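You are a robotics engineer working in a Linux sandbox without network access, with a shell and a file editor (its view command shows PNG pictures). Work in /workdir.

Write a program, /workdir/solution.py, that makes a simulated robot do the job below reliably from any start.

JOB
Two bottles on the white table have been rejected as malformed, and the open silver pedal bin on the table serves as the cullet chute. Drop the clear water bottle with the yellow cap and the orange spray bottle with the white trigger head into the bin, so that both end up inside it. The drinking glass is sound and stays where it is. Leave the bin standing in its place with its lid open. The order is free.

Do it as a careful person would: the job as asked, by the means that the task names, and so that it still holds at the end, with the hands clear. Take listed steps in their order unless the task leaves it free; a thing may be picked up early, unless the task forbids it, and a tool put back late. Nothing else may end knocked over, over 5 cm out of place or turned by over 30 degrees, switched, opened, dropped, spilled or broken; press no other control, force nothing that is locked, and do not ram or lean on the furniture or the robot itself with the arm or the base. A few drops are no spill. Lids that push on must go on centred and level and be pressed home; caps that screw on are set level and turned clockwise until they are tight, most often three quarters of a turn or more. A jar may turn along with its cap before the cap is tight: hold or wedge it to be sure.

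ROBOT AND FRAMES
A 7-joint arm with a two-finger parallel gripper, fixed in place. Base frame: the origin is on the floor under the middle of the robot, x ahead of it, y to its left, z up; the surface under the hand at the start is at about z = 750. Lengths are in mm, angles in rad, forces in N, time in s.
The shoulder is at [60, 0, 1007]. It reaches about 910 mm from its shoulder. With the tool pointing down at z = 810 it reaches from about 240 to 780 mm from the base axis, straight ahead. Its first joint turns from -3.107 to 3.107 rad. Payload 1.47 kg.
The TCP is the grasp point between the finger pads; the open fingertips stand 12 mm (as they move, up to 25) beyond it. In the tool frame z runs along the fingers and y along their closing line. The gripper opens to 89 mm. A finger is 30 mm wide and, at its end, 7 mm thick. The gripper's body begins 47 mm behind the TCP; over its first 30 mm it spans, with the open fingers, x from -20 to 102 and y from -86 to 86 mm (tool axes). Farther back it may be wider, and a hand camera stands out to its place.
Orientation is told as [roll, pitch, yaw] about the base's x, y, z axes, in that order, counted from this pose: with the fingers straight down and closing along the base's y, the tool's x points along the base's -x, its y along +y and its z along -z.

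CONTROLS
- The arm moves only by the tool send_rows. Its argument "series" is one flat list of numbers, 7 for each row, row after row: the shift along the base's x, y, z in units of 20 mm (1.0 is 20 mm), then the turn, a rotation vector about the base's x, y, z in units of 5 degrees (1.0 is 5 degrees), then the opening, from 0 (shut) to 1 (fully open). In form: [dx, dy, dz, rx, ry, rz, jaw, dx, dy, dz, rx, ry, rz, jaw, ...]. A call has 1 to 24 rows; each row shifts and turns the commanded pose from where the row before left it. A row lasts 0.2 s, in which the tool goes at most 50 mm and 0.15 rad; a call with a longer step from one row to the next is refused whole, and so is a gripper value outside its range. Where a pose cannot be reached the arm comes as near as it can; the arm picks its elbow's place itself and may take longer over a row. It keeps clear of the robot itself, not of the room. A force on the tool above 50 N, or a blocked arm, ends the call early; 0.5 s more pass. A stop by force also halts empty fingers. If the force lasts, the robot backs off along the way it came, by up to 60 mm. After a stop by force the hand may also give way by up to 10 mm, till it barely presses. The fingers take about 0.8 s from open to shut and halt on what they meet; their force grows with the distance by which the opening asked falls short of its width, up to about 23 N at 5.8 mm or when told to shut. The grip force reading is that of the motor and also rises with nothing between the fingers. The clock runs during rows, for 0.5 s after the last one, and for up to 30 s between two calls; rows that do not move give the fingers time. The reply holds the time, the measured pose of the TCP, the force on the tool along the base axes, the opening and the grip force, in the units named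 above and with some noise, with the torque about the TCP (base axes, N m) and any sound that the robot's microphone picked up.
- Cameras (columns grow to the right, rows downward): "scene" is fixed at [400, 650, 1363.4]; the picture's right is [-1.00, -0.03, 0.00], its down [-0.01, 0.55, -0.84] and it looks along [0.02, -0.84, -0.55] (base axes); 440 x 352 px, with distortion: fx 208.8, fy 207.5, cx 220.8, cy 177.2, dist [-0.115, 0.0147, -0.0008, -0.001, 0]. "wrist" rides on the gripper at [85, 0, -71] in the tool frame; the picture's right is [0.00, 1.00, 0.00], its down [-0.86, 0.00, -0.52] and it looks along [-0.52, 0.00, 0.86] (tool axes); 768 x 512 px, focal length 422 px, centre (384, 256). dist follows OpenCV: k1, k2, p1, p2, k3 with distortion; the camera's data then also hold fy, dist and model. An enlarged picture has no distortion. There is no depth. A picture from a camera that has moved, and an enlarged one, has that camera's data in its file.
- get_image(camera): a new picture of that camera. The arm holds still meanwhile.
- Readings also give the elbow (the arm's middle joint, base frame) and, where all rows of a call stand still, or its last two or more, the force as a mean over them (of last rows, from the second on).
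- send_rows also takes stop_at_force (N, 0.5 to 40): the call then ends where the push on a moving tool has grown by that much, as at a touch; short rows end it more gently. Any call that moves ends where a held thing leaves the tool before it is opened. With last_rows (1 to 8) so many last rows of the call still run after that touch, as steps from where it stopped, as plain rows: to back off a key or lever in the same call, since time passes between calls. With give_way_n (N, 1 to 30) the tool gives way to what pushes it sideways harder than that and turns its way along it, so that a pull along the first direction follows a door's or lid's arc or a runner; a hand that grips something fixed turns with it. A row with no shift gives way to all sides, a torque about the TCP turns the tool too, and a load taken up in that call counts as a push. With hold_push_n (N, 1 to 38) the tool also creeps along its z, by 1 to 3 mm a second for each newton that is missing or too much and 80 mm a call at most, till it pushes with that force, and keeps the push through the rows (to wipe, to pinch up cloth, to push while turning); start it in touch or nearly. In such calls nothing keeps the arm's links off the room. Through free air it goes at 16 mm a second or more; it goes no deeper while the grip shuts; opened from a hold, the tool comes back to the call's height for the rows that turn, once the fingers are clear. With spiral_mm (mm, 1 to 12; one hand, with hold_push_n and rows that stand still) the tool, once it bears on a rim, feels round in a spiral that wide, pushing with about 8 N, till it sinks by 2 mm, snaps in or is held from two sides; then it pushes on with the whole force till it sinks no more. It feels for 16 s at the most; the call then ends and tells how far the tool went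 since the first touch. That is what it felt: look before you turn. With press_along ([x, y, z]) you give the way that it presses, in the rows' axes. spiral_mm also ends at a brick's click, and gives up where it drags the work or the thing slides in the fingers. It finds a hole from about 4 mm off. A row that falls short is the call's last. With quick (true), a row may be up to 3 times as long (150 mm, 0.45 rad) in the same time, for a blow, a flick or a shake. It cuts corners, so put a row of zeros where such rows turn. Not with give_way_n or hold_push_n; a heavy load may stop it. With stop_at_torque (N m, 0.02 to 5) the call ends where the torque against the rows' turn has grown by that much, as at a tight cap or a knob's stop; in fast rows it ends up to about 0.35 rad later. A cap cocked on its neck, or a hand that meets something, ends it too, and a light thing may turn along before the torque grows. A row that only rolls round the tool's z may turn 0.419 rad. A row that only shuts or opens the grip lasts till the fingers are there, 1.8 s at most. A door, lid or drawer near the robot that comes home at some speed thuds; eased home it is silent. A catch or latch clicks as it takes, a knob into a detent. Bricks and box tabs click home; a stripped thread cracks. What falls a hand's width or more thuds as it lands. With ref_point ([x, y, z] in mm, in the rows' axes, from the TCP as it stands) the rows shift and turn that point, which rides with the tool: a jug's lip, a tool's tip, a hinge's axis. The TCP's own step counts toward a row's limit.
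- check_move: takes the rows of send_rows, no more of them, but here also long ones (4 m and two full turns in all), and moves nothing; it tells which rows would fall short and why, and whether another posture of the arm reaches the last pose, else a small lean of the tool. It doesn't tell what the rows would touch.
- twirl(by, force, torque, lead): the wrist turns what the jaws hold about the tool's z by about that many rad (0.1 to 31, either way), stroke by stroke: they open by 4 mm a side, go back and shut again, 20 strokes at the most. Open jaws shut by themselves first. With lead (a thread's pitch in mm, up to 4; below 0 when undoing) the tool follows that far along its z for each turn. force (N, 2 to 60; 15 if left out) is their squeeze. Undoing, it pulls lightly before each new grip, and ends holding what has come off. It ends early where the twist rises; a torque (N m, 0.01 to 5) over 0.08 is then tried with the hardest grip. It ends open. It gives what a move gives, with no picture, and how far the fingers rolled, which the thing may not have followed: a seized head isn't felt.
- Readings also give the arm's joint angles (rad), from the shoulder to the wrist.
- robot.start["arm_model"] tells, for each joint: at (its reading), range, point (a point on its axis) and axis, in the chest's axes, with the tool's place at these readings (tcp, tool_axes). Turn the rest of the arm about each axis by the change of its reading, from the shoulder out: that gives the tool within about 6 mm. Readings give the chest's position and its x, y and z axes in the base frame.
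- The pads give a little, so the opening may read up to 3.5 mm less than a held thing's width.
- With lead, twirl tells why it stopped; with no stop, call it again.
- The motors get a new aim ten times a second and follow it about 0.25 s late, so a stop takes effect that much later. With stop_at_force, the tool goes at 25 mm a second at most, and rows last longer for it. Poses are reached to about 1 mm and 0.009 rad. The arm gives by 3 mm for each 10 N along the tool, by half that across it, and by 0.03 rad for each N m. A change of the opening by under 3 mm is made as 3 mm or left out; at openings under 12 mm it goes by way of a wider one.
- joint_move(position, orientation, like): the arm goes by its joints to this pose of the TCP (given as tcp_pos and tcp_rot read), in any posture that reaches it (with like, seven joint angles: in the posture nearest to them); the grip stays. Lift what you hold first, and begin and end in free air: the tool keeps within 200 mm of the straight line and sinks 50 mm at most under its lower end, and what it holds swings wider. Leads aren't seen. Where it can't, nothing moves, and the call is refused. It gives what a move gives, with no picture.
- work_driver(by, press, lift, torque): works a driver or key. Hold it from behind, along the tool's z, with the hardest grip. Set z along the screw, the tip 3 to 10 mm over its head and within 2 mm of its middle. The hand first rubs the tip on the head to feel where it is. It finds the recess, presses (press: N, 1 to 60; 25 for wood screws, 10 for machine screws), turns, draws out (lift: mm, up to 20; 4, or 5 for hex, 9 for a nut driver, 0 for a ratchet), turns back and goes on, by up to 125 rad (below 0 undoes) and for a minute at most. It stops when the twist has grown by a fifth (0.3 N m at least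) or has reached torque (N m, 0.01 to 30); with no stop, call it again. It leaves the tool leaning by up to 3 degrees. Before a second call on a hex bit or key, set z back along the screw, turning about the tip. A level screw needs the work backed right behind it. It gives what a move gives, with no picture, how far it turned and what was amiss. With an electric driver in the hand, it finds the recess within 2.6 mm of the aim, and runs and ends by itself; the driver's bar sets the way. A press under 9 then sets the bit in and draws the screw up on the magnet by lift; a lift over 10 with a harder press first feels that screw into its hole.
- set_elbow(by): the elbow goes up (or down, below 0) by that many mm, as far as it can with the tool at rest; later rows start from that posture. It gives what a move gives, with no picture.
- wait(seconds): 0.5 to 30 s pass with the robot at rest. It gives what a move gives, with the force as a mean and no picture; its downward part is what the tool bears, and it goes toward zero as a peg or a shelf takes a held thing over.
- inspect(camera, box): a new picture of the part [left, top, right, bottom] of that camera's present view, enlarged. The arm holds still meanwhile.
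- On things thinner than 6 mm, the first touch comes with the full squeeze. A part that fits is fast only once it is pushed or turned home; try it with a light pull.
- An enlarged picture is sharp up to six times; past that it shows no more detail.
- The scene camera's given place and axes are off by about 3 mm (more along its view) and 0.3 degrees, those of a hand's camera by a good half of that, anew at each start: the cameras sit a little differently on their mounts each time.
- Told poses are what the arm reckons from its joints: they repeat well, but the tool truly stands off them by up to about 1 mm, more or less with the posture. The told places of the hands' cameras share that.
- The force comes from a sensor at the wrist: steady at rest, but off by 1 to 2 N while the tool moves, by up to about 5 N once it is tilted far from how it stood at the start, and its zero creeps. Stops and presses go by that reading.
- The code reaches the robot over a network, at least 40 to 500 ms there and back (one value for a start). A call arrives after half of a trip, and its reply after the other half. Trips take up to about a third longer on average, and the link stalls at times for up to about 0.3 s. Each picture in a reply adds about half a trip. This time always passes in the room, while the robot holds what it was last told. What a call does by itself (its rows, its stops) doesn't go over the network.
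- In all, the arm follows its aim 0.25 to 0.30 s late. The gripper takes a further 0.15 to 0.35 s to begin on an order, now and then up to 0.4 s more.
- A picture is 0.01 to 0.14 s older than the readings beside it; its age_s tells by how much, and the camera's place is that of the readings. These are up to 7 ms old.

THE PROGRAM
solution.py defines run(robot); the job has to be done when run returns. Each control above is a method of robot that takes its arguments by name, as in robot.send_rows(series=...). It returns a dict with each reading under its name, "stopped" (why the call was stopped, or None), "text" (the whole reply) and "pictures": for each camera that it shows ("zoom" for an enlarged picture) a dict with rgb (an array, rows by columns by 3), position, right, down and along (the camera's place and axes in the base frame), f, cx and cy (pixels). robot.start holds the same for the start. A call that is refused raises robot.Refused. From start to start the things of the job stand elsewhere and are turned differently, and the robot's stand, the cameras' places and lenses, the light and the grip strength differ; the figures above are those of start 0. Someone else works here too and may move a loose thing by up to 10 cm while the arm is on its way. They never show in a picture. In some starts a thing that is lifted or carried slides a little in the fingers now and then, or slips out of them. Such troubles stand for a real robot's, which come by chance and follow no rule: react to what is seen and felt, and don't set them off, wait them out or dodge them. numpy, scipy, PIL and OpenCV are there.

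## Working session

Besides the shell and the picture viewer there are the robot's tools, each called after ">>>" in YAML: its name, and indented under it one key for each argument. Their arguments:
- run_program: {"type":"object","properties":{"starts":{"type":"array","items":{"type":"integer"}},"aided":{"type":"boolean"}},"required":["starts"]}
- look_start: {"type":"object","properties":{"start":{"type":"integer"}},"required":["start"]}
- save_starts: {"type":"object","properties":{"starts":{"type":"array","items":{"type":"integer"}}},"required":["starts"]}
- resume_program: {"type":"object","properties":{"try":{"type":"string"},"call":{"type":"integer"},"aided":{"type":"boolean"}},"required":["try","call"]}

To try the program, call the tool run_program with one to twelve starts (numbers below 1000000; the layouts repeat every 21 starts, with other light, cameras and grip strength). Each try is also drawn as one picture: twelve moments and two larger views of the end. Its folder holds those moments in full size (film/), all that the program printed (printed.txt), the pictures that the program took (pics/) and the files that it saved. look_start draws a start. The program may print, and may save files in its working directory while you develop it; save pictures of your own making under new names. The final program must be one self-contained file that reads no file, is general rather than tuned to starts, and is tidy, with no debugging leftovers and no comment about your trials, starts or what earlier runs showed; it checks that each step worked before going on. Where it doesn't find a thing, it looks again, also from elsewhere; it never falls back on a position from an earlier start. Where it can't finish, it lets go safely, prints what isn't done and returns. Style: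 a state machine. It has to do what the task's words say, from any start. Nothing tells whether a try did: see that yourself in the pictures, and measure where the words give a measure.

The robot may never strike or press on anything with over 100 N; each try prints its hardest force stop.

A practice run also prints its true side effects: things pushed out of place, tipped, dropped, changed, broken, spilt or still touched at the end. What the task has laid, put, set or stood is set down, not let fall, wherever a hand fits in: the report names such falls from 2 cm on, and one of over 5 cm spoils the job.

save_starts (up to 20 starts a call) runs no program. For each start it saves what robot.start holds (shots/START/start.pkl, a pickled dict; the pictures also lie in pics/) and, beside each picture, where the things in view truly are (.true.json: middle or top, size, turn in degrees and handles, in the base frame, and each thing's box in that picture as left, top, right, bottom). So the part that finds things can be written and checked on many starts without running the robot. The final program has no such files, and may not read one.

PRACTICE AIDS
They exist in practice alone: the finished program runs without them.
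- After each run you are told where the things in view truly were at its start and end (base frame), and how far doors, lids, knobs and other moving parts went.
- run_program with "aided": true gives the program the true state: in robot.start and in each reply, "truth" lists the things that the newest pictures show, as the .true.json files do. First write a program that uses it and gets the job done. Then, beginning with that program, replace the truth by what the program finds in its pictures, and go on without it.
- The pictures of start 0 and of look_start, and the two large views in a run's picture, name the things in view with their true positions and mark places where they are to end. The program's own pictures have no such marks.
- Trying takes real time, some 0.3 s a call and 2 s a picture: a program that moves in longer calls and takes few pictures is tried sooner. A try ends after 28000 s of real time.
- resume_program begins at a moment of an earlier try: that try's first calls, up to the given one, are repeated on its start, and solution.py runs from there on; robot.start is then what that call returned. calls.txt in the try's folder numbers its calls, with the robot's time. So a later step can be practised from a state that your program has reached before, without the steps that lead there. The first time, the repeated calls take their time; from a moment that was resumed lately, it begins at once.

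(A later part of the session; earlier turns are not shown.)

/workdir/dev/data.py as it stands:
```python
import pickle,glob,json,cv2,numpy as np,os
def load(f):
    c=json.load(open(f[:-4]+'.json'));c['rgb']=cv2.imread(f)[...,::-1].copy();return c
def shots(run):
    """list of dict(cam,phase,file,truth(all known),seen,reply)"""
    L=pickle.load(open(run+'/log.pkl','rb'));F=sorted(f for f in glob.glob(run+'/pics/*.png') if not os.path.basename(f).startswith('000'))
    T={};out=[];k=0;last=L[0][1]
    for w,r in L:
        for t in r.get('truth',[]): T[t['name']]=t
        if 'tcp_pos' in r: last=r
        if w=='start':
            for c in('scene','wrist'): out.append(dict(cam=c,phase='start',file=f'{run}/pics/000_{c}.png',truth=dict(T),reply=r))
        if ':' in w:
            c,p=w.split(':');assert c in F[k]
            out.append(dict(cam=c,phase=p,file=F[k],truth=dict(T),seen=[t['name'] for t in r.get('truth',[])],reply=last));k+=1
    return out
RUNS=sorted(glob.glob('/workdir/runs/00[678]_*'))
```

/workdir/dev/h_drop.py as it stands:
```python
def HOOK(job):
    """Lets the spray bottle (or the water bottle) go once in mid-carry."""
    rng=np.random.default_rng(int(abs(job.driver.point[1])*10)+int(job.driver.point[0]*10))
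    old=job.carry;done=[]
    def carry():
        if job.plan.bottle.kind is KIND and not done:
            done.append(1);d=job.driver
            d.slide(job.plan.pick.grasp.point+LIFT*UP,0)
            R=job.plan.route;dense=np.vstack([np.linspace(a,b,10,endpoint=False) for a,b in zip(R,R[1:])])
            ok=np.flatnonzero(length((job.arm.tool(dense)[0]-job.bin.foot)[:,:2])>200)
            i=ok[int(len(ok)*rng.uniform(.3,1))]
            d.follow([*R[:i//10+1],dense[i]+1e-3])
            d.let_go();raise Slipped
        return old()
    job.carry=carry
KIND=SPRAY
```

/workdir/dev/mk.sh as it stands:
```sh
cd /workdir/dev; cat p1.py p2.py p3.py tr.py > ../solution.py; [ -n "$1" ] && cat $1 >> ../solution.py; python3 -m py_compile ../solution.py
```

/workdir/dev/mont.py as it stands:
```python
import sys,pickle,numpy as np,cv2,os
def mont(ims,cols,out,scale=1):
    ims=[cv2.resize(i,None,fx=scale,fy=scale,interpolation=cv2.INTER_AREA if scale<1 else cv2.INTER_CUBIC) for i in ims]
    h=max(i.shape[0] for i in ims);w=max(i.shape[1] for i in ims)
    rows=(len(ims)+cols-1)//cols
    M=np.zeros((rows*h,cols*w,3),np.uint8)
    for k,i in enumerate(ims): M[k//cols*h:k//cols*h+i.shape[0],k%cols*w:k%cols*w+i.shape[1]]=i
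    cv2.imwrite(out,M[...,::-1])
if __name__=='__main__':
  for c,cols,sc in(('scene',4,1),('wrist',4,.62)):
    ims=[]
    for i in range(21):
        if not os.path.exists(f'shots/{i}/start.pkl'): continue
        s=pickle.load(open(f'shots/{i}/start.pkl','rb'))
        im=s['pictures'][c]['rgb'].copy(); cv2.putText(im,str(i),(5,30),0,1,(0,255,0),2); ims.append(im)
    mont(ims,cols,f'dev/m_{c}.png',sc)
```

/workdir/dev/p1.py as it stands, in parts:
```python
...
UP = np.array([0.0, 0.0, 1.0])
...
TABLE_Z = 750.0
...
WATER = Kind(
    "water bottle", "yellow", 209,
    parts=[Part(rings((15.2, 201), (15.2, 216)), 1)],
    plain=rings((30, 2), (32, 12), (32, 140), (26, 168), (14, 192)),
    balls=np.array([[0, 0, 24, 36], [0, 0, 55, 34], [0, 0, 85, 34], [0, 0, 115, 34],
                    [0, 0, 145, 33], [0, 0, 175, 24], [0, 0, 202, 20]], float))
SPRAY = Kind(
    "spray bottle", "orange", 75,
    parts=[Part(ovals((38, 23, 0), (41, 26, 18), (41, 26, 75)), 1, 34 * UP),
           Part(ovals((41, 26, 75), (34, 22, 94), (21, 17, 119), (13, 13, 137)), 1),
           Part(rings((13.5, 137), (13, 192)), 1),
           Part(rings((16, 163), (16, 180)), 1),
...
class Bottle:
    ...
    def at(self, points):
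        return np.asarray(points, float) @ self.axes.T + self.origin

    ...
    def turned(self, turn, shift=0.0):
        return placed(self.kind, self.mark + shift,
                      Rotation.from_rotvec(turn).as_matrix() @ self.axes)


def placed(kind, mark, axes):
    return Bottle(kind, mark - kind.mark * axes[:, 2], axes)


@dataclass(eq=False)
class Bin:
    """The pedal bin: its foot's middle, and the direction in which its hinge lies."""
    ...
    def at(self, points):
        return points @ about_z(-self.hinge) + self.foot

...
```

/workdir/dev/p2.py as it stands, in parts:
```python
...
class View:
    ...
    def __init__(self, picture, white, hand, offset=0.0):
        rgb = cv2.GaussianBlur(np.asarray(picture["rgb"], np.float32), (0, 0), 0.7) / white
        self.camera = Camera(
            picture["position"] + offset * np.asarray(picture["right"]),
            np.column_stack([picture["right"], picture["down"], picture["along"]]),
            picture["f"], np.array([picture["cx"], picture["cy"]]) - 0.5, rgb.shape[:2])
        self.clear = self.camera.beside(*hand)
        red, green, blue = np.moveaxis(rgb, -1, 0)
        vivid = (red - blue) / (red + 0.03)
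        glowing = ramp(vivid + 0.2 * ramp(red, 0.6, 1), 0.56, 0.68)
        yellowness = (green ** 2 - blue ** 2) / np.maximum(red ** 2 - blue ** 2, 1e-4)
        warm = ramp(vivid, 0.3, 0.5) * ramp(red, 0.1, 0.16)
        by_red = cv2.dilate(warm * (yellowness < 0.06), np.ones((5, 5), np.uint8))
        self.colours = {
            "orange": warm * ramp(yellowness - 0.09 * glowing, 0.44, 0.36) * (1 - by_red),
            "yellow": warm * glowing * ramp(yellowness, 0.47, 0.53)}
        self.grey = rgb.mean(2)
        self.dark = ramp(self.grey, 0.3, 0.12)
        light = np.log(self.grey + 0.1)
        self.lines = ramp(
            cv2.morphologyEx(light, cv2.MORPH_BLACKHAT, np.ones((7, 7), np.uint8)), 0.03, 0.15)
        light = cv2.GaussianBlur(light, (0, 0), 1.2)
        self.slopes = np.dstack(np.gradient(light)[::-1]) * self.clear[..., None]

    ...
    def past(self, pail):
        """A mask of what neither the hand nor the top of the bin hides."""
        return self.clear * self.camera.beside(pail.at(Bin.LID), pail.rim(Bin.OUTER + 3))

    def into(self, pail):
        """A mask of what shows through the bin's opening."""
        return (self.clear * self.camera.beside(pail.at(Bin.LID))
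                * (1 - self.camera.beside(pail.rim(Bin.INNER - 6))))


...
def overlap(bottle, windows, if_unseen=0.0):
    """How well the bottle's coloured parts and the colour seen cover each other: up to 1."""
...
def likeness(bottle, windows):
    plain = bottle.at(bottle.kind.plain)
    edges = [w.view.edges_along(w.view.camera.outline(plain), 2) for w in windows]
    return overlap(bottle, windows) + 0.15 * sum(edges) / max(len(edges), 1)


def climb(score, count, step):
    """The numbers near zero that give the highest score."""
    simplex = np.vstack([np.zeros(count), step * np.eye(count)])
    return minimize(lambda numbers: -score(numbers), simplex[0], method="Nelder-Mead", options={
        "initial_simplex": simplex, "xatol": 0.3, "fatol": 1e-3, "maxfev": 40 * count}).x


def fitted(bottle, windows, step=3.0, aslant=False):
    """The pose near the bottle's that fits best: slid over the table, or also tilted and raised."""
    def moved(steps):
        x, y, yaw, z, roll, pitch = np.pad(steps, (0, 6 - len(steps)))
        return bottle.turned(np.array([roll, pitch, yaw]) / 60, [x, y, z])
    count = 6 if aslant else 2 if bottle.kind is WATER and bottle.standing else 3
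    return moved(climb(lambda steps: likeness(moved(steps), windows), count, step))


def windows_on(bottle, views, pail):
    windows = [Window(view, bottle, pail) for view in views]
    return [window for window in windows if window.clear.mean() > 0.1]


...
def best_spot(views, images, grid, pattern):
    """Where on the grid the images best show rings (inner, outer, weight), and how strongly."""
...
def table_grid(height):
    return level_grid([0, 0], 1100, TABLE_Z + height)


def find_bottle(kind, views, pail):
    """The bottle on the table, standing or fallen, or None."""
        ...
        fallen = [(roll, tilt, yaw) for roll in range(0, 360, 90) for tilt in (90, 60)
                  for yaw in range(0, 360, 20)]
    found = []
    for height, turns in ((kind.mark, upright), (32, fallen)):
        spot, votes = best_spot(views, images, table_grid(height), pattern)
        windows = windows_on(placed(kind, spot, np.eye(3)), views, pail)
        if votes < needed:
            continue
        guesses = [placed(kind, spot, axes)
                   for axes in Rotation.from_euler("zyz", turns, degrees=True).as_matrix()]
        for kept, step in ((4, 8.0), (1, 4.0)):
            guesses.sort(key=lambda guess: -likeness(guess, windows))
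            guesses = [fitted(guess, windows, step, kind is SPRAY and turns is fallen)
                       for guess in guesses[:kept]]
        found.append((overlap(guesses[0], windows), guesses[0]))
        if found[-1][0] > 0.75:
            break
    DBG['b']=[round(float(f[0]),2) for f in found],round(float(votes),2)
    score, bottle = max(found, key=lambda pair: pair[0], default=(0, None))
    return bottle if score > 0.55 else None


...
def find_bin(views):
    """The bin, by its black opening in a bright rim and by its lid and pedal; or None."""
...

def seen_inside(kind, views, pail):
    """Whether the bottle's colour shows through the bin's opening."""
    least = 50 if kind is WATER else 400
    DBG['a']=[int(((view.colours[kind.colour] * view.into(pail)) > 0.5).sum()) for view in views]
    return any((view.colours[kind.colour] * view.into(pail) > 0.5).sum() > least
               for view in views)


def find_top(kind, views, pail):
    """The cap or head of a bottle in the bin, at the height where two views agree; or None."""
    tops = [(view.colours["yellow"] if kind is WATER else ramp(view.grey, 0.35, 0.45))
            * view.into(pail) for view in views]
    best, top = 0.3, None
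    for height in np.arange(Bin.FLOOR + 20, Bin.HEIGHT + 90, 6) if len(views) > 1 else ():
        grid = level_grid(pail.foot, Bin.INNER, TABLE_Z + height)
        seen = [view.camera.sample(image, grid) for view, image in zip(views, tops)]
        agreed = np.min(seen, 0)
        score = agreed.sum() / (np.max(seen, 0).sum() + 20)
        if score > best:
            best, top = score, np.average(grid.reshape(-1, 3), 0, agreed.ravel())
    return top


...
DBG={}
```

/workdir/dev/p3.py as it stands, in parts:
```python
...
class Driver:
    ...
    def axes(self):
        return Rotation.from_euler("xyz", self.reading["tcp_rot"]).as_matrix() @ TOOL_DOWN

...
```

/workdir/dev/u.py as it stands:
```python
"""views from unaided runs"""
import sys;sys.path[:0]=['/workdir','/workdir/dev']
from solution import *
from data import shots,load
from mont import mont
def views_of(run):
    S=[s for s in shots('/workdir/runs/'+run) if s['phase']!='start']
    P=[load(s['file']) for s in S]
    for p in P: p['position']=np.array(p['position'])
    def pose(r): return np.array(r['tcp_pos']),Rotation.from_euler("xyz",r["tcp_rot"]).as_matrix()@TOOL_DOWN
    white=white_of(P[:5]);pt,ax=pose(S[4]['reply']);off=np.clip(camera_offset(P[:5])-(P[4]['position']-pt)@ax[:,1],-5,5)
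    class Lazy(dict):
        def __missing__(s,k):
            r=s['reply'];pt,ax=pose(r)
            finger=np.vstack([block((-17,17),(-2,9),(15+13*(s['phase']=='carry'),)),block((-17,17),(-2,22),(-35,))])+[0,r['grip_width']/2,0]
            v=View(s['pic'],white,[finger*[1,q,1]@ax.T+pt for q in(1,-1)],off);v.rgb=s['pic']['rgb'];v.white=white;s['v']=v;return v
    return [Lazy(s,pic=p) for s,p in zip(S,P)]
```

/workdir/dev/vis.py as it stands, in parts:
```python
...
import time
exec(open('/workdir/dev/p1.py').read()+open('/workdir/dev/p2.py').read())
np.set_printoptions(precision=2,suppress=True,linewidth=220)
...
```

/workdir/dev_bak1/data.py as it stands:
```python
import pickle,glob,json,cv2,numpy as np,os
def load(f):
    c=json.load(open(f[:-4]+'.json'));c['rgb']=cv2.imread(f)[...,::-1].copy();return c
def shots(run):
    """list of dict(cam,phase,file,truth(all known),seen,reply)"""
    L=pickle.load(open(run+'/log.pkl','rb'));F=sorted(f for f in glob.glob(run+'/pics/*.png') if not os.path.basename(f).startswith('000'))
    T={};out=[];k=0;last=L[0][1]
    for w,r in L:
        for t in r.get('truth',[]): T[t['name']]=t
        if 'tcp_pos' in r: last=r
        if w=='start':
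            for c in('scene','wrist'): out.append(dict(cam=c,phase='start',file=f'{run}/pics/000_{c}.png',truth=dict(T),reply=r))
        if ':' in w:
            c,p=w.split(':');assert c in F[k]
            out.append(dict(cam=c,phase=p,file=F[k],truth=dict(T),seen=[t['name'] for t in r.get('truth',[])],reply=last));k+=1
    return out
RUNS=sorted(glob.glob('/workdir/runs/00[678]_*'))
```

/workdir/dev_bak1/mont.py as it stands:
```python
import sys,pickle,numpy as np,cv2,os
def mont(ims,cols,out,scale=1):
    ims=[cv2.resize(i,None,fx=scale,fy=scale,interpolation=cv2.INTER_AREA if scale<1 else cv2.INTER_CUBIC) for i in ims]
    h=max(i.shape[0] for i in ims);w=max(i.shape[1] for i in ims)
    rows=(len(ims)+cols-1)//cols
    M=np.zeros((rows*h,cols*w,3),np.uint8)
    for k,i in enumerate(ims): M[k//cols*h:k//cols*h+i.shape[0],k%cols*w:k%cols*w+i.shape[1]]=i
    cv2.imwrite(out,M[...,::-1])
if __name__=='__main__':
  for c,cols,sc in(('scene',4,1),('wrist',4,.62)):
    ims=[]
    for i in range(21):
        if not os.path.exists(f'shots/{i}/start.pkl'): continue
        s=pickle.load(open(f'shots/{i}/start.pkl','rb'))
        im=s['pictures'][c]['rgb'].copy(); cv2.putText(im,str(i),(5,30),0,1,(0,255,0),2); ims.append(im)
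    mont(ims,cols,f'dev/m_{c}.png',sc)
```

View /workdir/dev/a.png

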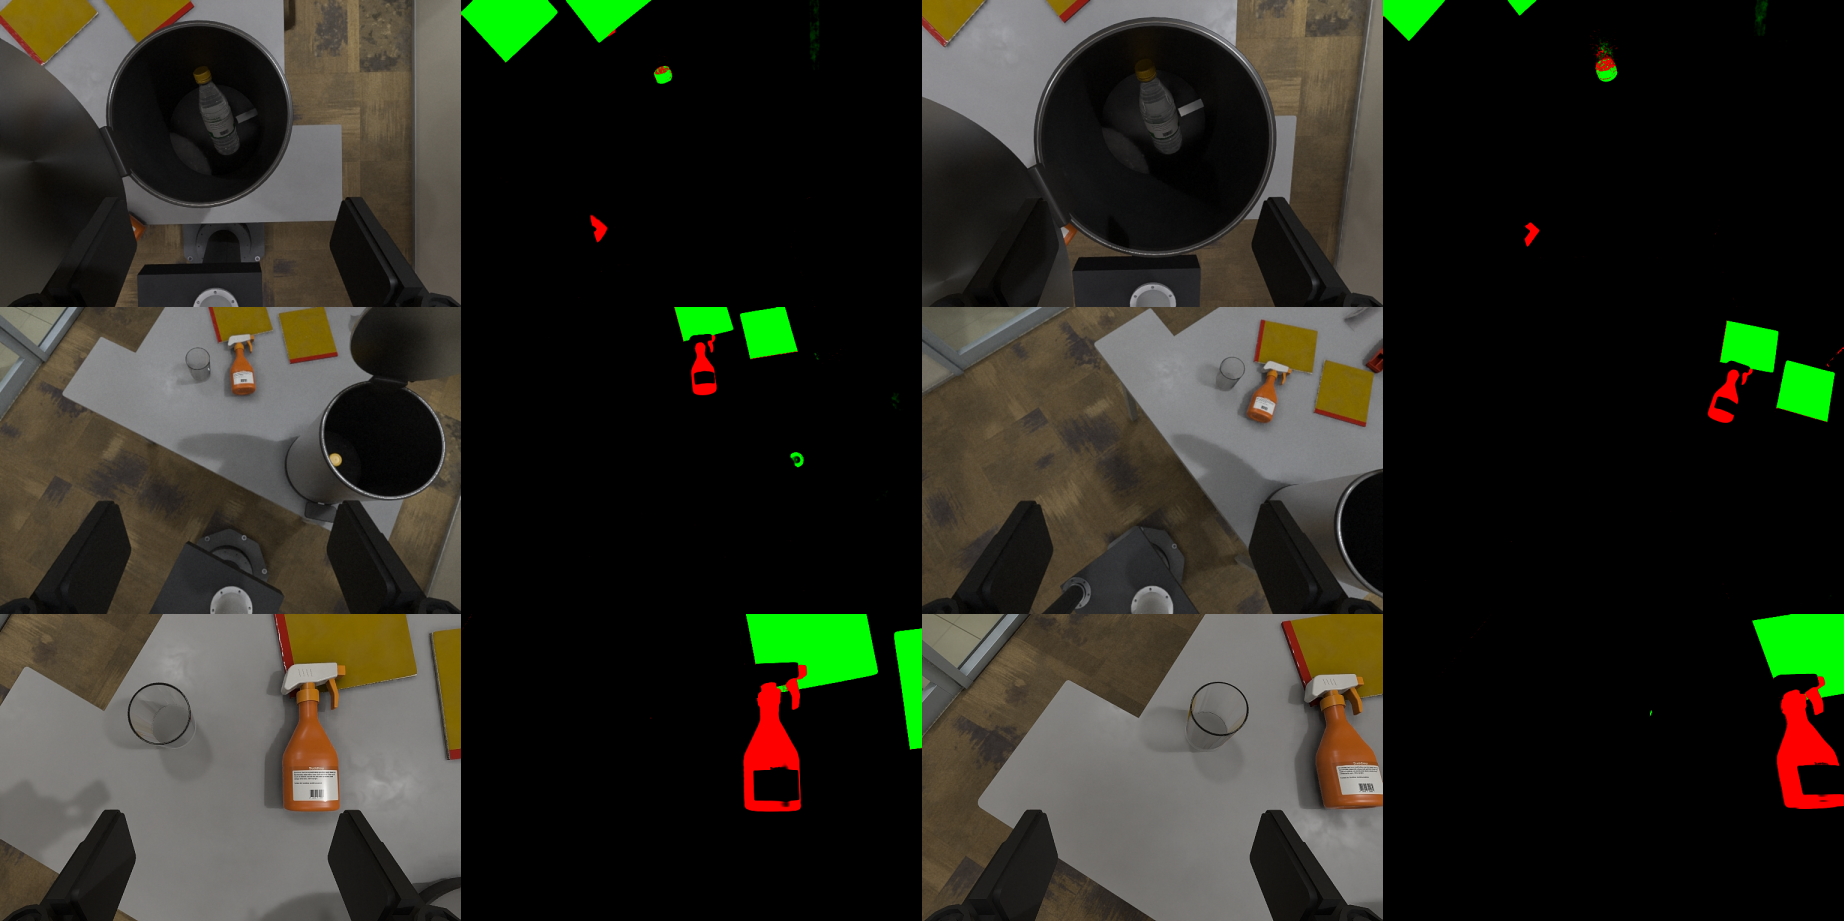

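```bash
cd /workdir; python3 - <<'E'
import sys;sys.path.insert(0,'dev')
from u import *
ims=[]
for run,sl,c,yaw in(('013_start10',slice(5,10),(792,325),122),('013_start15',slice(5,13),(745,388),121)):
    V=[s['v'] for s in [s for s in views_of(run) if s['phase']=='survey'][sl]]
    pail=find_bin(V[:5]);kind=SPRAY
    images=[v.colours['orange']*v.past(pail) for v in V]
    spot,votes=best_spot(V,images,table_grid(32),((0,32,1),));print(spot,votes)
    W=windows_on(placed(kind,spot,np.eye(3)),V,pail)
    turns=[(roll,tilt,y) for roll in range(0,360,90) for tilt in(90,60) for y in range(0,360,20)]
    G=[placed(kind,spot,a) for a in Rotation.from_euler('zyz',turns,degrees=True).as_matrix()]
    sc=np.array([likeness(g,W) for g in G]);o=np.argsort(-sc)[:6]
    for i in o:
        f=fitted(G[i],W,8.,True);print(turns[i],sc[i].round(2),round(overlap(f,W),2),f.at([8,0,112]),f.axes[2])
    for w in W[:6]: ims.append((np.dstack([w.seen,w.clear*.4,w.clear*.4])*255).astype(np.uint8))
mont(ims,6,'dev/a.png',1)
E
```

```text
[785.  332.5 782. ] 3.5149071
(90, 90, 200) 0.43 0.42 [778.5 316.5 756.7] [0.5 0.9 0.1]
(180, 90, 200) 0.4 0.45 [756.6 312.8 770.2] [0.9 0.4 0.1]
(180, 90, 220) 0.37 0.46 [769.  316.5 753.5] [ 0.7  0.8 -0.1]
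(90, 90, 220) 0.37 0.43 [754.9 307.8 795.2] [0.5 0.9 0.1]
(270, 90, 220) 0.36 0.44 [777.4 325.1 733.8] [ 0.9 -0.4 -0.2]
(90, 60, 40) 0.36 0.64 [788.  342.5 774.4] [ 0.   1.  -0.1]
[730. 390. 782.] 6.4886537
(180, 90, 200) 0.45 0.47 [702.5 385.4 776.3] [ 1.  -0.1  0.1]
(90, 90, 200) 0.44 0.46 [710.2 379.2 767. ] [0.2 1.  0. ]
(180, 90, 220) 0.41 0.46 [700.3 379.4 768.2] [ 0.9  0.3 -0. ]
(0, 90, 200) 0.4 0.45 [700.2 382.7 746.8] [-1.  -0.1 -0.1]
(180, 60, 200) 0.4 0.41 [707.2 380.  808.6] [ 0.9 -0.1  0.4]
(0, 90, 220) 0.4 0.46 [716.6 369.  735.9] [-1.   0.1 -0.3]
```

View /workdir/dev/a.png

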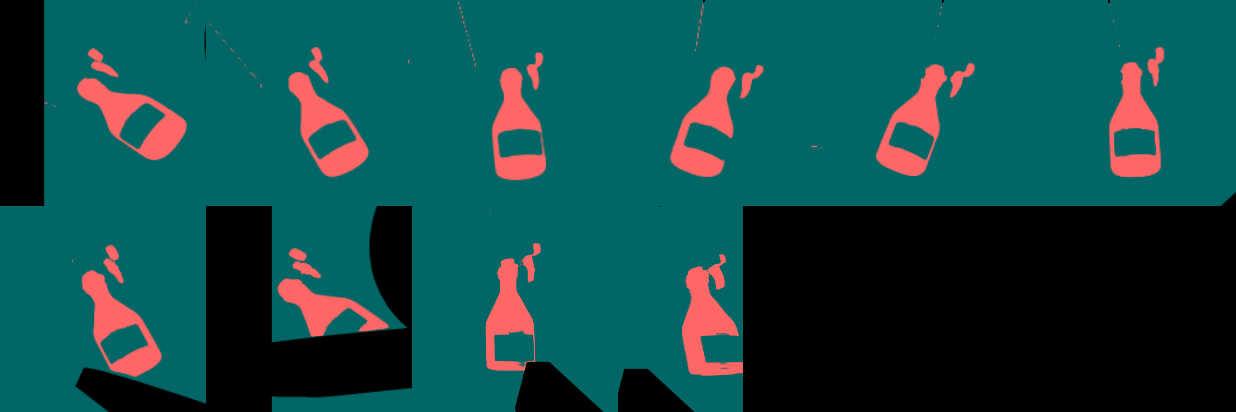

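```bash
cd /workdir; python3 - <<'E'
p=open('dev/p1.py').read()
p=p.replace('''                      Rotation.from_rotvec(turn).as_matrix() @ self.axes)

''','''                      Rotation.from_rotvec(turn).as_matrix() @ self.axes)

    def resting(self):
        """Raised or lowered until it touches the table."""
        corners = self.at(np.vstack([self.kind.plain, *(part.corners for part in self.kind.parts)]))
        return replace(self, origin=self.origin + (TABLE_Z - corners[:, 2].min()) * UP)

''',1)
open('dev/p1.py','w').write(p)
p=open('dev/p2.py').read()
old=p[p.index('def fitted(bottle'):p.index('def windows_on')]
new='''def fitted(bottle, windows, step=3.0, aslant=False):
    """The pose near the bottle's that fits best: slid over the table, or also tilted."""
    def moved(steps):
        x, y, yaw, roll, pitch = np.pad(steps, (0, 5 - len(steps)))
        pose = bottle.turned(np.array([roll, pitch, yaw]) / 60, [x, y, 0])
        return pose.resting() if aslant else pose
    count = 5 if aslant else 2 if bottle.kind is WATER and bottle.standing else 3
    return moved(climb(lambda steps: likeness(moved(steps), windows), count, step))


'''
p=p.replace(old,new)
p=p.replace('''        guesses = [placed(kind, spot, axes)
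                   for axes in Rotation.from_euler("zyz", turns, degrees=True).as_matrix()]
        for kept, step in ((4, 8.0), (1, 4.0)):
            guesses.sort(key=lambda guess: -likeness(guess, windows))
            guesses = [fitted(guess, windows, step, kind is SPRAY and turns is fallen)
                       for guess in guesses[:kept]]
''','''        aslant = kind is SPRAY and turns is fallen
        guesses = [placed(kind, spot + along * axes[:, 2], axes)
                   for axes in Rotation.from_euler("zyz", turns, degrees=True).as_matrix()
                   for along in ((-22, 0, 22) if aslant else (0,))]
        for kept, step in ((4, 8.0), (1, 4.0)):
            guesses.sort(key=lambda guess: -likeness(guess, windows))
            guesses = [fitted(guess, windows, step, aslant) for guess in guesses[:kept]]
''')
open('dev/p2.py','w').write(p)
E
bash dev/mk.sh h_drop.py
cat > /tmp/t.py <<'E'
import sys;sys.path.insert(0,'dev')
from u import *
for run in sys.argv[1:]:
    A=views_of(run);groups=[];last=None
    for s in A:
        if s['phase']=='survey':
            if last!='survey':groups.append([])
            groups[-1].append(s)
        last=s['phase']
    for g in groups[1:]:
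        if len(g)<=5: continue
        V=[s['v'] for s in g[:8]];pail=find_bin(V[:5]) or find_bin([s['v'] for s in groups[0]])
        for n in(5,8):
            t=time.time();b=find_bottle(SPRAY,V[:n],pail)
            print(run,n,b and (b.at([8,0,112]),b.axes[2],round(np.degrees(np.arctan2(b.axes[1,2],b.axes[0,2])))),DBG['b'],round(time.time()-t),flush=True)
E
(python3 /tmp/t.py 013_start{2,6,7,10,11} > /tmp/a & python3 /tmp/t.py 013_start{12,14,15} 010_start29 >/tmp/b; wait); cat /tmp/a /tmp/b; grep -h ^survey runs/013_start{2,6,7,11,12,14}/notes.txt | grep -v water | sed 's/array//g;s/np.float[0-9]*//g' | cut -c80-230
```

```text
013_start2 5 (array([436.2, 577.3, 772.9]), array([-0. , -1. , -0.1]), 147) ([0.36, 0.87], 3.53) 4
013_start2 8 (array([436. , 576.5, 773.6]), array([-0. , -1. , -0.1]), 146) ([0.35, 0.87], 5.9) 8
013_start6 5 (array([598.9, 479.2, 809.7]), array([-0.1, -0.9,  0.3]), 52) ([0.45, 0.84], 2.89) 6
013_start6 8 (array([598.9, 479.2, 809.7]), array([-0.1, -0.9,  0.3]), 52) ([0.45, 0.84], 2.89) 4
013_start10 5 (array([796.5, 330. , 774.6]), array([ 0. , -1. , -0.1]), 32) ([0.33, 0.85], 3.51) 3
013_start10 8 (array([796.7, 329.7, 774.6]), array([-0. , -1. , -0.1]), 32) ([0.32, 0.86], 6.28) 6
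013_start11 5 (array([ 724. , -123.5,  791.8]), array([-1. ,  0. ,  0.1]), -21) ([0.44, 0.87], 4.11) 4
013_start11 8 (array([ 722.6, -123.6,  793.8]), array([-1. ,  0. ,  0.1]), -21) ([0.42, 0.87], 6.59) 6
013_start14 5 (array([342.7, 211.3, 772.7]), array([-0. ,  1. , -0.1]), -149) ([0.23, 0.73], 2.89) 6
013_start14 8 (array([342.4, 211.8, 772.7]), array([-0. ,  1. , -0.1]), -149) ([0.24, 0.73], 4.39) 9
013_start15 5 (array([746.4, 392.2, 773.7]), array([-0. , -1. , -0.1]), 31) ([0.36, 0.84], 3.63) 4
013_start15 8 (array([746.2, 390.2, 773.9]), array([ 0. , -1. , -0.1]), 31) ([0.35, 0.83], 6.49) 5
010_start29 5 (array([468.8, 627.5, 798.6]), array([ 1.,  0., -0.]), 77) ([0.56, 0.88], 3.1) 4
010_start29 8 (array([468.1, 626.4, 798.7]), array([ 1.,  0., -0.]), 77) ([0.48, 0.89], 5.19) 6
010_start29 5 (array([468.2, 627.7, 798.5]), array([ 1. ,  0.1, -0. ]), 77) ([0.56, 0.9], 3.05) 4
010_start29 8 (array([468.3, 627.2, 799. ]), array([ 1.,  0., -0.]), 77) ([0.49, 0.88], 5.16) 6
010_start29 5 (array([475. , 625.3, 799.4]), array([ 1. ,  0.1, -0. ]), 78) ([0.57, 0.89], 3.44) 4
010_start29 8 (array([474.9, 624.9, 798.6]), array([ 1.,  0., -0.]), 78) ([0.49, 0.88], 5.34) 6
010_start29 5 (array([563.2, 464.5, 774.9]), array([-0. , -1. , -0.1]), 91) ([0.38, 0.87], 3.65) 4
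010_start29 8 (array([563. , 465.2, 773.9]), array([-0. , -1. , -0.1]), 91) ([0.36, 0.88], 5.98) 7
86, [('spray bottle', ([436.3, 576.9, 773.1]), ([ 92.8, 174.3,  95. ]))], ([650. , 717.5])) {'b': ([0.35, 0.87], 5.9), 'g': (1.1686482)}
 -9, [('spray bottle', ([596.4, 476.7, 818. ]), ([ 98.8, 153.1,  64.8]))], ([595., 575.])) {'b': ([0.42, 0.84], 8.32), 'g': (4.498112)}
86, [('spray bottle', ([610.5, 166.4, 862. ]), ([90., 90.,  0.]))], ([567.5, 497.5])) {'b': ([0.81], 2.93), 'g': (2.25091)}
), 7, [('spray bottle', ([ 722.3, -123.7,  794. ]), ([174.9,  87.7,  85.4]))], ([602.5, 325. ])) {'b': ([0.42, 0.87], 6.59), 'g': (2.7814865)}
, -78, [('spray bottle', ([485.1,  15.7, 862. ]), ([90., 90.,  0.]))], ([650., 415.])) {'b': ([0.77], 1.7), 'g': (2.6855035)}
-64, [('spray bottle', ([343.3, 212. , 765.6]), ([ 86.8,  12.3, 101.9]))], ([580., 545.])) {'b': ([0.24, 0.78], 4.39), 'g': (2.0190275)}
```

```bash
cd /workdir; python3 - <<'E'
import sys,glob,os;sys.path.insert(0,'dev')
from u import *
ims=[]
for run in sorted(glob.glob('runs/01[0123]_*')):
    run=os.path.basename(run)
    if run in('011_start29',): continue
    A=views_of(run);L=[l for l in open(f'runs/{run}/notes.txt') if l.startswith('survey')][0]
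    import re
    m=re.search(r'\(array\(\[(.*?)\]\), (-?\d+)',L);pail=Bin(np.array(eval(m[1])),np.radians(int(m[2])+90))
    o=''
    for k,s in enumerate([s for s in A if s['phase']=='check'][:8]):
        v=s['v'];rgb=cv2.GaussianBlur(v.rgb.astype(np.float32),(0,0),.7)/v.white;r,g,b=np.moveaxis(rgb,-1,0)
        y=(g*g-b*b)/np.maximum(r*r-b*b,1e-4);into=v.into(pail)>.5
        O=(v.colours['orange']>.5)&into;Y=(v.colours['yellow']>.5)&into
        o+=(' | ' if k%2==0 else ' ')+f"o{O.sum()}/{(O&(y<.3)).sum()}/{(O&(y<.25)).sum()} y{Y.sum()}"
    print(run,o)
E
```

```text
010_start0  | o91/1/0 y147 o48/0/0 y60 | o2532/1856/1588 y97 o4953/4048/3015 y34
010_start17  | o0/0/0 y1509 o0/0/0 y757 | o0/0/0 y1552 o0/0/0 y681 | o2304/1757/1596 y1016 o9047/7060/3751 y1558
010_start19  | o28/0/0 y1567 o0/0/0 y1050 | o20/0/0 y1686 o0/0/0 y1064 | o1832/1096/987 y1601 o1557/1035/934 y1056
010_start29  | o0/0/0 y1471 o10/0/0 y748 | o12/0/0 y719 o10/0/0 y734 | o8/0/0 y742 o8/0/0 y731 | o11/0/0 y733 o10/0/0 y735
011_start0  | o0/0/0 y1017 o19/0/0 y762 | o10459/8773/6822 y1403 o2725/2047/1229 y777
011_start17  | o21/0/0 y350 o2/0/0 y160 | o2738/1583/1447 y4 o18730/16976/11766 y196
011_start4  | o0/0/0 y1454 o16/0/0 y1525 | o7782/4241/3415 y1088 o9317/6423/5495 y1154
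012_start17  | o18/0/0 y342 o0/0/0 y169 | o14344/12531/8217 y324 o9124/6415/4831 y177
012_start29  | o0/0/0 y1462 o9/0/0 y751 | o9/0/0 y729 o4/0/0 y717
013_start10  | o0/0/0 y1555 o10/0/0 y818 | o0/0/0 y717 o23/0/0 y1653
013_start11  | o3/0/0 y3876 o0/0/0 y706 | o6/0/0 y3972 o0/0/0 y719 | o17547/14373/12645 y2199 o26473/18920/13406 y1610
013_start12  | o0/0/0 y1558 o2/0/0 y736 | o0/0/0 y710 o3/0/0 y768 | o4674/3444/2172 y1605 o1885/1425/1184 y708
013_start13  | o0/0/0 y1401 o0/0/0 y836 | o0/0/0 y839 o0/0/0 y638
013_start14  | o0/0/0 y1470 o0/0/0 y811 | o0/0/0 y1522 o0/0/0 y751 | o9749/6719/5654 y1333 o9020/7812/6295 y1111
013_start15  | o8/0/0 y153 o104/0/0 y157 | o3/0/0 y171 o199/0/0 y222
013_start2  | o0/0/0 y651 o0/0/0 y746 | o2/0/0 y757 o0/0/0 y683 | o14093/13496/11729 y963 o8332/7329/5337 y732
013_start3  | o0/0/0 y1458 o35/0/0 y1530 | o0/0/0 y1024 o38/0/0 y1548
013_start5  | o3/0/0 y1611 o0/0/0 y600 | o1/0/0 y589 o1/0/0 y697
013_start6  | o93/0/0 y1232 o136/0/0 y1729 | o80/0/0 y723 o61/0/0 y732 | o23008/21470/20119 y333 o15128/14811/14410 y390
013_start7  | o14/0/0 y1576 o2/0/0 y794 | o0/0/0 y703 o21/0/0 y1594 | o2312/1682/1542 y1039 o5493/4470/3424 y1579
013_start9  | o131/0/0 y1317 o119/0/0 y531 | o165/0/0 y487 o505/0/0 y602
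```

```bash
cd /workdir; python3 - <<'E'
p=open('dev/p2.py').read()
p=p.replace('''            "yellow": warm * glowing''','''            "deep orange": warm * (yellowness < 0.28),
            "yellow": warm * glowing''')
old=p[p.index('def seen_inside'):p.index('def find_top')]
new='''def seen_inside(kind, views, pail):
    """Whether the bottle's colour shows in the bin, where shade turns the cap light orange."""
    colour, least = ("yellow", 50) if kind is WATER else ("deep orange", 200)
    DBG['a']=[int(((view.colours[colour] * view.into(pail)) > 0.5).sum()) for view in views]
    return any((view.colours[colour] * view.into(pail) > 0.5).sum() > least for view in views)


'''
p=p.replace(old,new)
open('dev/p2.py','w').write(p)
p=open('dev/h_drop.py').read()
open('dev/h_dropw.py','w').write(p.replace('KIND=SPRAY','KIND=WATER').replace('rng.uniform(.3,1)','rng.uniform(.1,.5)'))
E
bash dev/mk.sh h_dropw.py
```

```text
(no output)
```

>>> run_program:
  starts: [2,4,5,6,7,10,12,14,15,16]

```text
start 2: the program ran to its end; ended at 290 s after 217 calls; force stops 0; side effects: none; picture: runs/014_start2/film.png
truly, at the start (base frame, mm): water bottle middle [496.0, 454.0, 856.0], turned 135.0 degrees; pedal bin middle [532.0, 19.0, 922.0], turned 86.0 degrees; small spray bottle middle [455.0, 636.0, 862.0], turned -128.0 degrees; pedal bin lid middle [384.0, 30.0, 1224.0], turned to 94.0 degrees (shut 0.0, open 94.0)
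truly, at the end (base frame, mm): water bottle middle [533.0, 73.0, 880.0], turned 164.0 degrees; pedal bin middle [532.0, 19.0, 922.0], turned 86.0 degrees; small spray bottle middle [582.0, -37.0, 886.0], turned -127.0 degrees; pedal bin lid middle [385.0, 30.0, 1224.0], turned to 94.0 degrees (shut 0.0, open 94.0)
truly, parts that move: pedal bin lid turns from 0 (shut) to 94 (open) degrees: 94 at the start, 94 to 94 on the way, 94 at the end; small spray bottle trigger turns from 0 (shut) to 20 (open) degrees: -0 at the start, -0 to -0 on the way, -0 at the end; left notepad cover turns from 0 (shut) to 182 (open) degrees: -0 at the start, -0 to -0 on the way, -0 at the end
Setback with the water bottle: it slipped out of the fingers.
Setback with the water bottle: things were no longer where they had been seen.
Done: both bottles are in the bin.

start 4: the program ran to its end; ended at 181 s after 93 calls; force stops 0; side effects: none; picture: runs/014_start4/film.png
truly, at the start (base frame, mm): water bottle middle [779.0, 53.0, 856.0], turned -125.0 degrees; pedal bin middle [470.0, -414.0, 922.0], turned -128.0 degrees; small spray bottle middle [866.0, 157.0, 862.0], turned -177.0 degrees
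truly, at the end (base frame, mm): water bottle middle [422.0, -378.0, 880.0], turned -178.0 degrees; pedal bin middle [470.0, -414.0, 922.0], turned -128.0 degrees; small spray bottle middle [537.0, -433.0, 886.0], turned 111.0 degrees
truly, parts that move: pedal bin lid turns from 0 (shut) to 94 (open) degrees: 94 at the start, 94 to 94 on the way, 94 at the end; small spray bottle trigger turns from 0 (shut) to 20 (open) degrees: -0 at the start, -0 to -0 on the way, -0 at the end; pedal turns from 0 (shut) to 6 (open) degrees: -0 at the start, -0 to -0 on the way, -0 at the end
Setback with the water bottle: it slipped out of the fingers.
Done: both bottles are in the bin.

start 5: the program ran to its end; ended at 164 s after 94 calls; force stops 0; side effects: none; picture: runs/014_start5/film.png
truly, at the start (base frame, mm): water bottle middle [504.0, 89.0, 856.0], turned 48.0 degrees; pedal bin middle [453.0, -121.0, 922.0], turned 176.0 degrees; small spray bottle middle [497.0, 362.0, 862.0], turned -79.0 degrees; pedal bin lid middle [444.0, -269.0, 1224.0], turned to 94.0 degrees (shut 0.0, open 94.0)
truly, at the end (base frame, mm): water bottle middle [668.0, -42.0, 782.0], turned -87.0 degrees; pedal bin middle [453.0, -121.0, 922.0], turned 176.0 degrees; small spray bottle middle [502.0, -121.0, 886.0], turned -176.0 degrees; pedal bin lid middle [444.0, -269.0, 1224.0], turned to 94.0 degrees (shut 0.0, open 94.0)
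truly, parts that move: pedal bin lid turns from 0 (shut) to 94 (open) degrees: 94 at the start, 94 to 94 on the way, 94 at the end; small spray bottle trigger turns from 0 (shut) to 20 (open) degrees: -0 at the start, -0 to -0 on the way, -0 at the end; pedal turns from 0 (shut) to 6 (open) degrees: -0 at the start, -0 to -0 on the way, -0 at the end; right notepad cover turns from 0 (shut) to 182 (open) degrees: -0 at the start, -0 to -0 on the way, -0 at the end
Setback with the water bottle: it slipped out of the fingers.
Not done: the water bottle was not seen inside the bin; the arm has no safe way to take it.

start 6: the program ran to its end; ended at 204 s after 158 calls; force stops 0; side effects: none; picture: runs/014_start6/film.png
truly, at the start (base frame, mm): water bottle middle [432.0, 489.0, 856.0], turned -84.0 degrees; pedal bin middle [555.0, 72.0, 922.0], turned -9.0 degrees; small spray bottle middle [525.0, 298.0, 862.0], turned 103.0 degrees; pedal bin lid middle [579.0, 218.0, 1224.0], turned to 94.0 degrees (shut 0.0, open 94.0); lid middle [432.0, 489.0, 960.0], turned -84.0 degrees
truly, at the end (base frame, mm): water bottle middle [93.0, 526.0, 32.0], turned -72.0 degrees; pedal bin middle [555.0, 72.0, 922.0], turned -9.0 degrees; small spray bottle middle [602.0, 41.0, 886.0], turned 153.0 degrees
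truly, parts that move: pedal bin lid turns from 0 (shut) to 94 (open) degrees: 94 at the start, 94 to 94 on the way, 94 at the end; small spray bottle trigger turns from 0 (shut) to 20 (open) degrees: -0 at the start, -0 to -0 on the way, -0 at the end; pedal turns from 0 (shut) to 6 (open) degrees: -0 at the start, -0 to -0 on the way, -0 at the end
Setback with the water bottle: it slipped out of the fingers.
Not done: the water bottle was not seen inside the bin; it slipped out of the fingers.

start 7: the program ran to its end; ended at 161 s after 94 calls; force stops 0; side effects: none; picture: runs/014_start7/film.png
truly, at the start (base frame, mm): water bottle middle [555.0, 221.0, 856.0], turned -2.0 degrees; pedal bin middle [552.0, -38.0, 922.0], turned -174.0 degrees; small spray bottle middle [498.0, 369.0, 862.0], turned -51.0 degrees; pedal bin lid middle [568.0, -185.0, 1224.0], turned to 94.0 degrees (shut 0.0, open 94.0); lid middle [555.0, 221.0, 960.0], turned -2.0 degrees
truly, at the end (base frame, mm): water bottle middle [552.0, -37.0, 806.0], turned 60.0 degrees; pedal bin middle [552.0, -38.0, 922.0], turned -174.0 degrees; small spray bottle middle [589.0, 31.0, 886.0], turned -34.0 degrees; pedal bin lid middle [568.0, -185.0, 1224.0], turned to 94.0 degrees (shut 0.0, open 94.0)
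truly, parts that move: pedal bin lid turns from 0 (shut) to 94 (open) degrees: 94 at the start, 94 to 94 on the way, 94 at the end; small spray bottle trigger turns from 0 (shut) to 20 (open) degrees: -0 at the start, -0 to -0 on the way, -0 at the end; pedal turns from 0 (shut) to 6 (open) degrees: -0 at the start, -0 to -0 on the way, -0 at the end; left notepad cover turns from 0 (shut) to 182 (open) degrees: -0 at the start, -0 to -0 on the way, -0 at the end
Setback with the water bottle: it slipped out of the fingers.
Done: both bottles are in the bin.

start 10: the program ran to its end; ended at 219 s after 108 calls; force stops 0; side effects: none; picture: runs/014_start10/film.png
truly, at the start (base frame, mm): water bottle middle [464.0, 198.0, 856.0], turned -55.0 degrees; pedal bin middle [582.0, -72.0, 922.0], turned -74.0 degrees; small spray bottle middle [492.0, 429.0, 862.0], turned 153.0 degrees; lid middle [464.0, 198.0, 960.0], turned -55.0 degrees
truly, at the end (base frame, mm): water bottle middle [608.0, -52.0, 880.0], turned -64.0 degrees; pedal bin middle [582.0, -72.0, 922.0], turned -74.0 degrees; small spray bottle middle [544.0, -126.0, 886.0], turned 156.0 degrees; pedal bin lid middle [724.0, -31.0, 1224.0], turned to 94.0 degrees (shut 0.0, open 94.0)
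truly, parts that move: pedal bin lid turns from 0 (shut) to 94 (open) degrees: 94 at the start, 94 to 94 on the way, 94 at the end; pedal turns from 0 (shut) to 6 (open) degrees: -0 at the start, -0 to -0 on the way, -0 at the end; small spray bottle trigger turns from 0 (shut) to 20 (open) degrees: -0 at the start, -0 to -0 on the way, -0 at the end; left notepad cover turns from 0 (shut) to 182 (open) degrees: -0 at the start, -0 to -0 on the way, -0 at the end; right notepad cover turns from 0 (shut) to 182 (open) degrees: -0 at the start, -0 to -0 on the way, -0 at the end
Setback with the water bottle: it slipped out of the fingers.
Done: both bottles are in the bin.

start 12: the program ran to its end; ended at 146 s after 100 calls; force stops 0; side effects: none; picture: runs/014_start12/film.png
truly, at the start (base frame, mm): water bottle middle [476.0, 82.0, 856.0], turned 25.0 degrees; pedal bin middle [489.0, -215.0, 922.0], turned -79.0 degrees; small spray bottle middle [429.0, 452.0, 862.0], turned 164.0 degrees; lid middle [476.0, 82.0, 960.0], turned 25.0 degrees
truly, at the end (base frame, mm): water bottle middle [438.0, -174.0, 880.0], turned 12.0 degrees; pedal bin middle [489.0, -215.0, 922.0], turned -79.0 degrees; small spray bottle middle [491.0, -216.0, 819.0], turned 163.0 degrees; pedal bin lid middle [634.0, -186.0, 1224.0], turned to 94.0 degrees (shut 0.0, open 94.0)
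truly, parts that move: pedal bin lid turns from 0 (shut) to 94 (open) degrees: 94 at the start, 94 to 94 on the way, 94 at the end; pedal turns from 0 (shut) to 6 (open) degrees: -0 at the start, -0 to -0 on the way, -0 at the end; small spray bottle trigger turns from 0 (shut) to 20 (open) degrees: -0 at the start, -0 to -0 on the way, -0 at the end
Setback with the water bottle: it slipped out of the fingers.
Done: both bottles are in the bin.

start 14: the program ran to its end; ended at 1357 s after 764 calls; force stops 0; side effects: none; picture: runs/014_start14/film.png
truly, at the start (base frame, mm): water bottle middle [432.0, 253.0, 856.0], turned 80.0 degrees; pedal bin middle [546.0, -26.0, 922.0], turned -64.0 degrees; small spray bottle middle [539.0, 387.0, 862.0], turned 36.0 degrees; pedal bin lid middle [679.0, 38.0, 1224.0], turned to 94.0 degrees (shut 0.0, open 94.0)
truly, at the end (base frame, mm): water bottle middle [415.0, 104.0, 782.0], turned -37.0 degrees; pedal bin middle [546.0, -26.0, 922.0], turned -64.0 degrees; small spray bottle middle [539.0, 387.0, 862.0], turned 36.0 degrees; pedal bin lid middle [679.0, 38.0, 1224.0], turned to 94.0 degrees (shut 0.0, open 94.0)
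truly, parts that move: pedal bin lid turns from 0 (shut) to 94 (open) degrees: 94 at the start, 94 to 94 on the way, 94 at the end; small spray bottle trigger turns from 0 (shut) to 20 (open) degrees: -0 at the start, -0 to -0 on the way, -0 at the end; pedal turns from 0 (shut) to 6 (open) degrees: -0 at the start, -0 to -0 on the way, -0 at the end
Setback with the water bottle: it slipped out of the fingers.
Setback with the water bottle: things were no longer where they had been seen.
Setback with the water bottle: things were no longer where they had been seen.
Setback with the water bottle: things were no longer where they had been seen.
Setback with the water bottle: things were no longer where they had been seen.
Setback with the water bottle: things were no longer where they had been seen.
Setback with the water bottle: things were no longer where they had been seen.
Setback with the water bottle: things were no longer where they had been seen.
Setback with the water bottle: things were no longer where they had been seen.
Setback with the water bottle: things were no longer where they had been seen.
Setback with the water bottle: things were no longer where they had been seen.
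Setback with the water bottle: things were no longer where they had been seen.
Setback with the water bottle: things were no longer where they had been seen.
Setback with the water bottle: things were no longer where they had been seen.
Setback with the water bottle: things were no longer where they had been seen.
Setback with the water bottle: things were no longer where they had been seen.
Setback with the water bottle: things were no longer where they had been seen.
Setback with the water bottle: things were no longer where they had been seen.
Setback with the water bottle: things were no longer where they had been seen.
Setback with the water bottle: things were no longer where they had been seen.
Setback with the water bottle: things were no longer where they had been seen.
Setback with the water bottle: things were no longer where they had been seen.
Setback with the water bottle: things were no longer where they had been seen.
Setback with the water bottle: things were no longer where they had been seen.
Setback with the water bottle: things were no longer where they had been seen.
Not done: the water bottle was not seen inside the bin; things were no longer where they had been seen.
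Not done: the spray bottle was not seen inside the bin; it was not found.

start 15: the program ran to its end; ended at 276 s after 204 calls; force stops 0; side effects: none; picture: runs/014_start15/film.png
truly, at the start (base frame, mm): water bottle middle [515.0, 271.0, 856.0], turned 94.0 degrees; pedal bin middle [571.0, 1.0, 922.0], turned 70.0 degrees; small spray bottle middle [561.0, 482.0, 862.0], turned 154.0 degrees; pedal bin lid middle [432.0, 51.0, 1224.0], turned to 94.0 degrees (shut 0.0, open 94.0)
truly, at the end (base frame, mm): water bottle middle [655.0, 467.0, 782.0], turned 147.0 degrees; pedal bin middle [571.0, 1.0, 922.0], turned 70.0 degrees; small spray bottle middle [569.0, 2.0, 830.0], turned 178.0 degrees; pedal bin lid middle [432.0, 51.0, 1224.0], turned to 94.0 degrees (shut 0.0, open 94.0)
truly, parts that move: pedal bin lid turns from 0 (shut) to 94 (open) degrees: 94 at the start, 94 to 94 on the way, 94 at the end; small spray bottle trigger turns from 0 (shut) to 20 (open) degrees: -0 at the start, -0 to -0 on the way, -0 at the end; pedal turns from 0 (shut) to 6 (open) degrees: -0 at the start, -0 to -0 on the way, -0 at the end; left notepad cover turns from 0 (shut) to 182 (open) degrees: -0 at the start, -0 to -0 on the way, -0 at the end
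Setback with the water bottle: it slipped out of the fingers.
Setback with the water bottle: things were no longer where they had been seen.
Not done: the water bottle was not seen inside the bin; things were no longer where they had been seen.

start 16: the program ran to its end; ended at 310 s after 237 calls; force stops 0; side effects: none; picture: runs/014_start16/film.png
truly, at the start (base frame, mm): water bottle middle [439.0, -7.0, 856.0], turned 86.0 degrees; pedal bin middle [420.0, -277.0, 922.0], turned 11.0 degrees; small spray bottle middle [365.0, 265.0, 862.0], turned 168.0 degrees; pedal bin lid middle [392.0, -132.0, 1224.0], turned to 94.0 degrees (shut 0.0, open 94.0); lid middle [439.0, -7.0, 960.0], turned 86.0 degrees
truly, at the end (base frame, mm): water bottle middle [294.0, -137.0, 46.0], turned -156.0 degrees; pedal bin middle [420.0, -277.0, 922.0], turned 11.0 degrees
truly, parts that move: pedal bin lid turns from 0 (shut) to 94 (open) degrees: 94 at the start, 94 to 94 on the way, 94 at the end; left notepad cover turns from 0 (shut) to 182 (open) degrees: -0 at the start, -0 to -0 on the way, -0 at the end; pedal turns from 0 (shut) to 6 (open) degrees: -0 at the start, -0 to -0 on the way, -0 at the end; small spray bottle trigger turns from 0 (shut) to 20 (open) degrees: -0 at the start, -0 to -0 on the way, -0 at the end
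Setback with the water bottle: it slipped out of the fingers.
Setback with the spray bottle: it slipped out of the fingers.
Not done: the water bottle was not seen inside the bin; it slipped out of the fingers.
```

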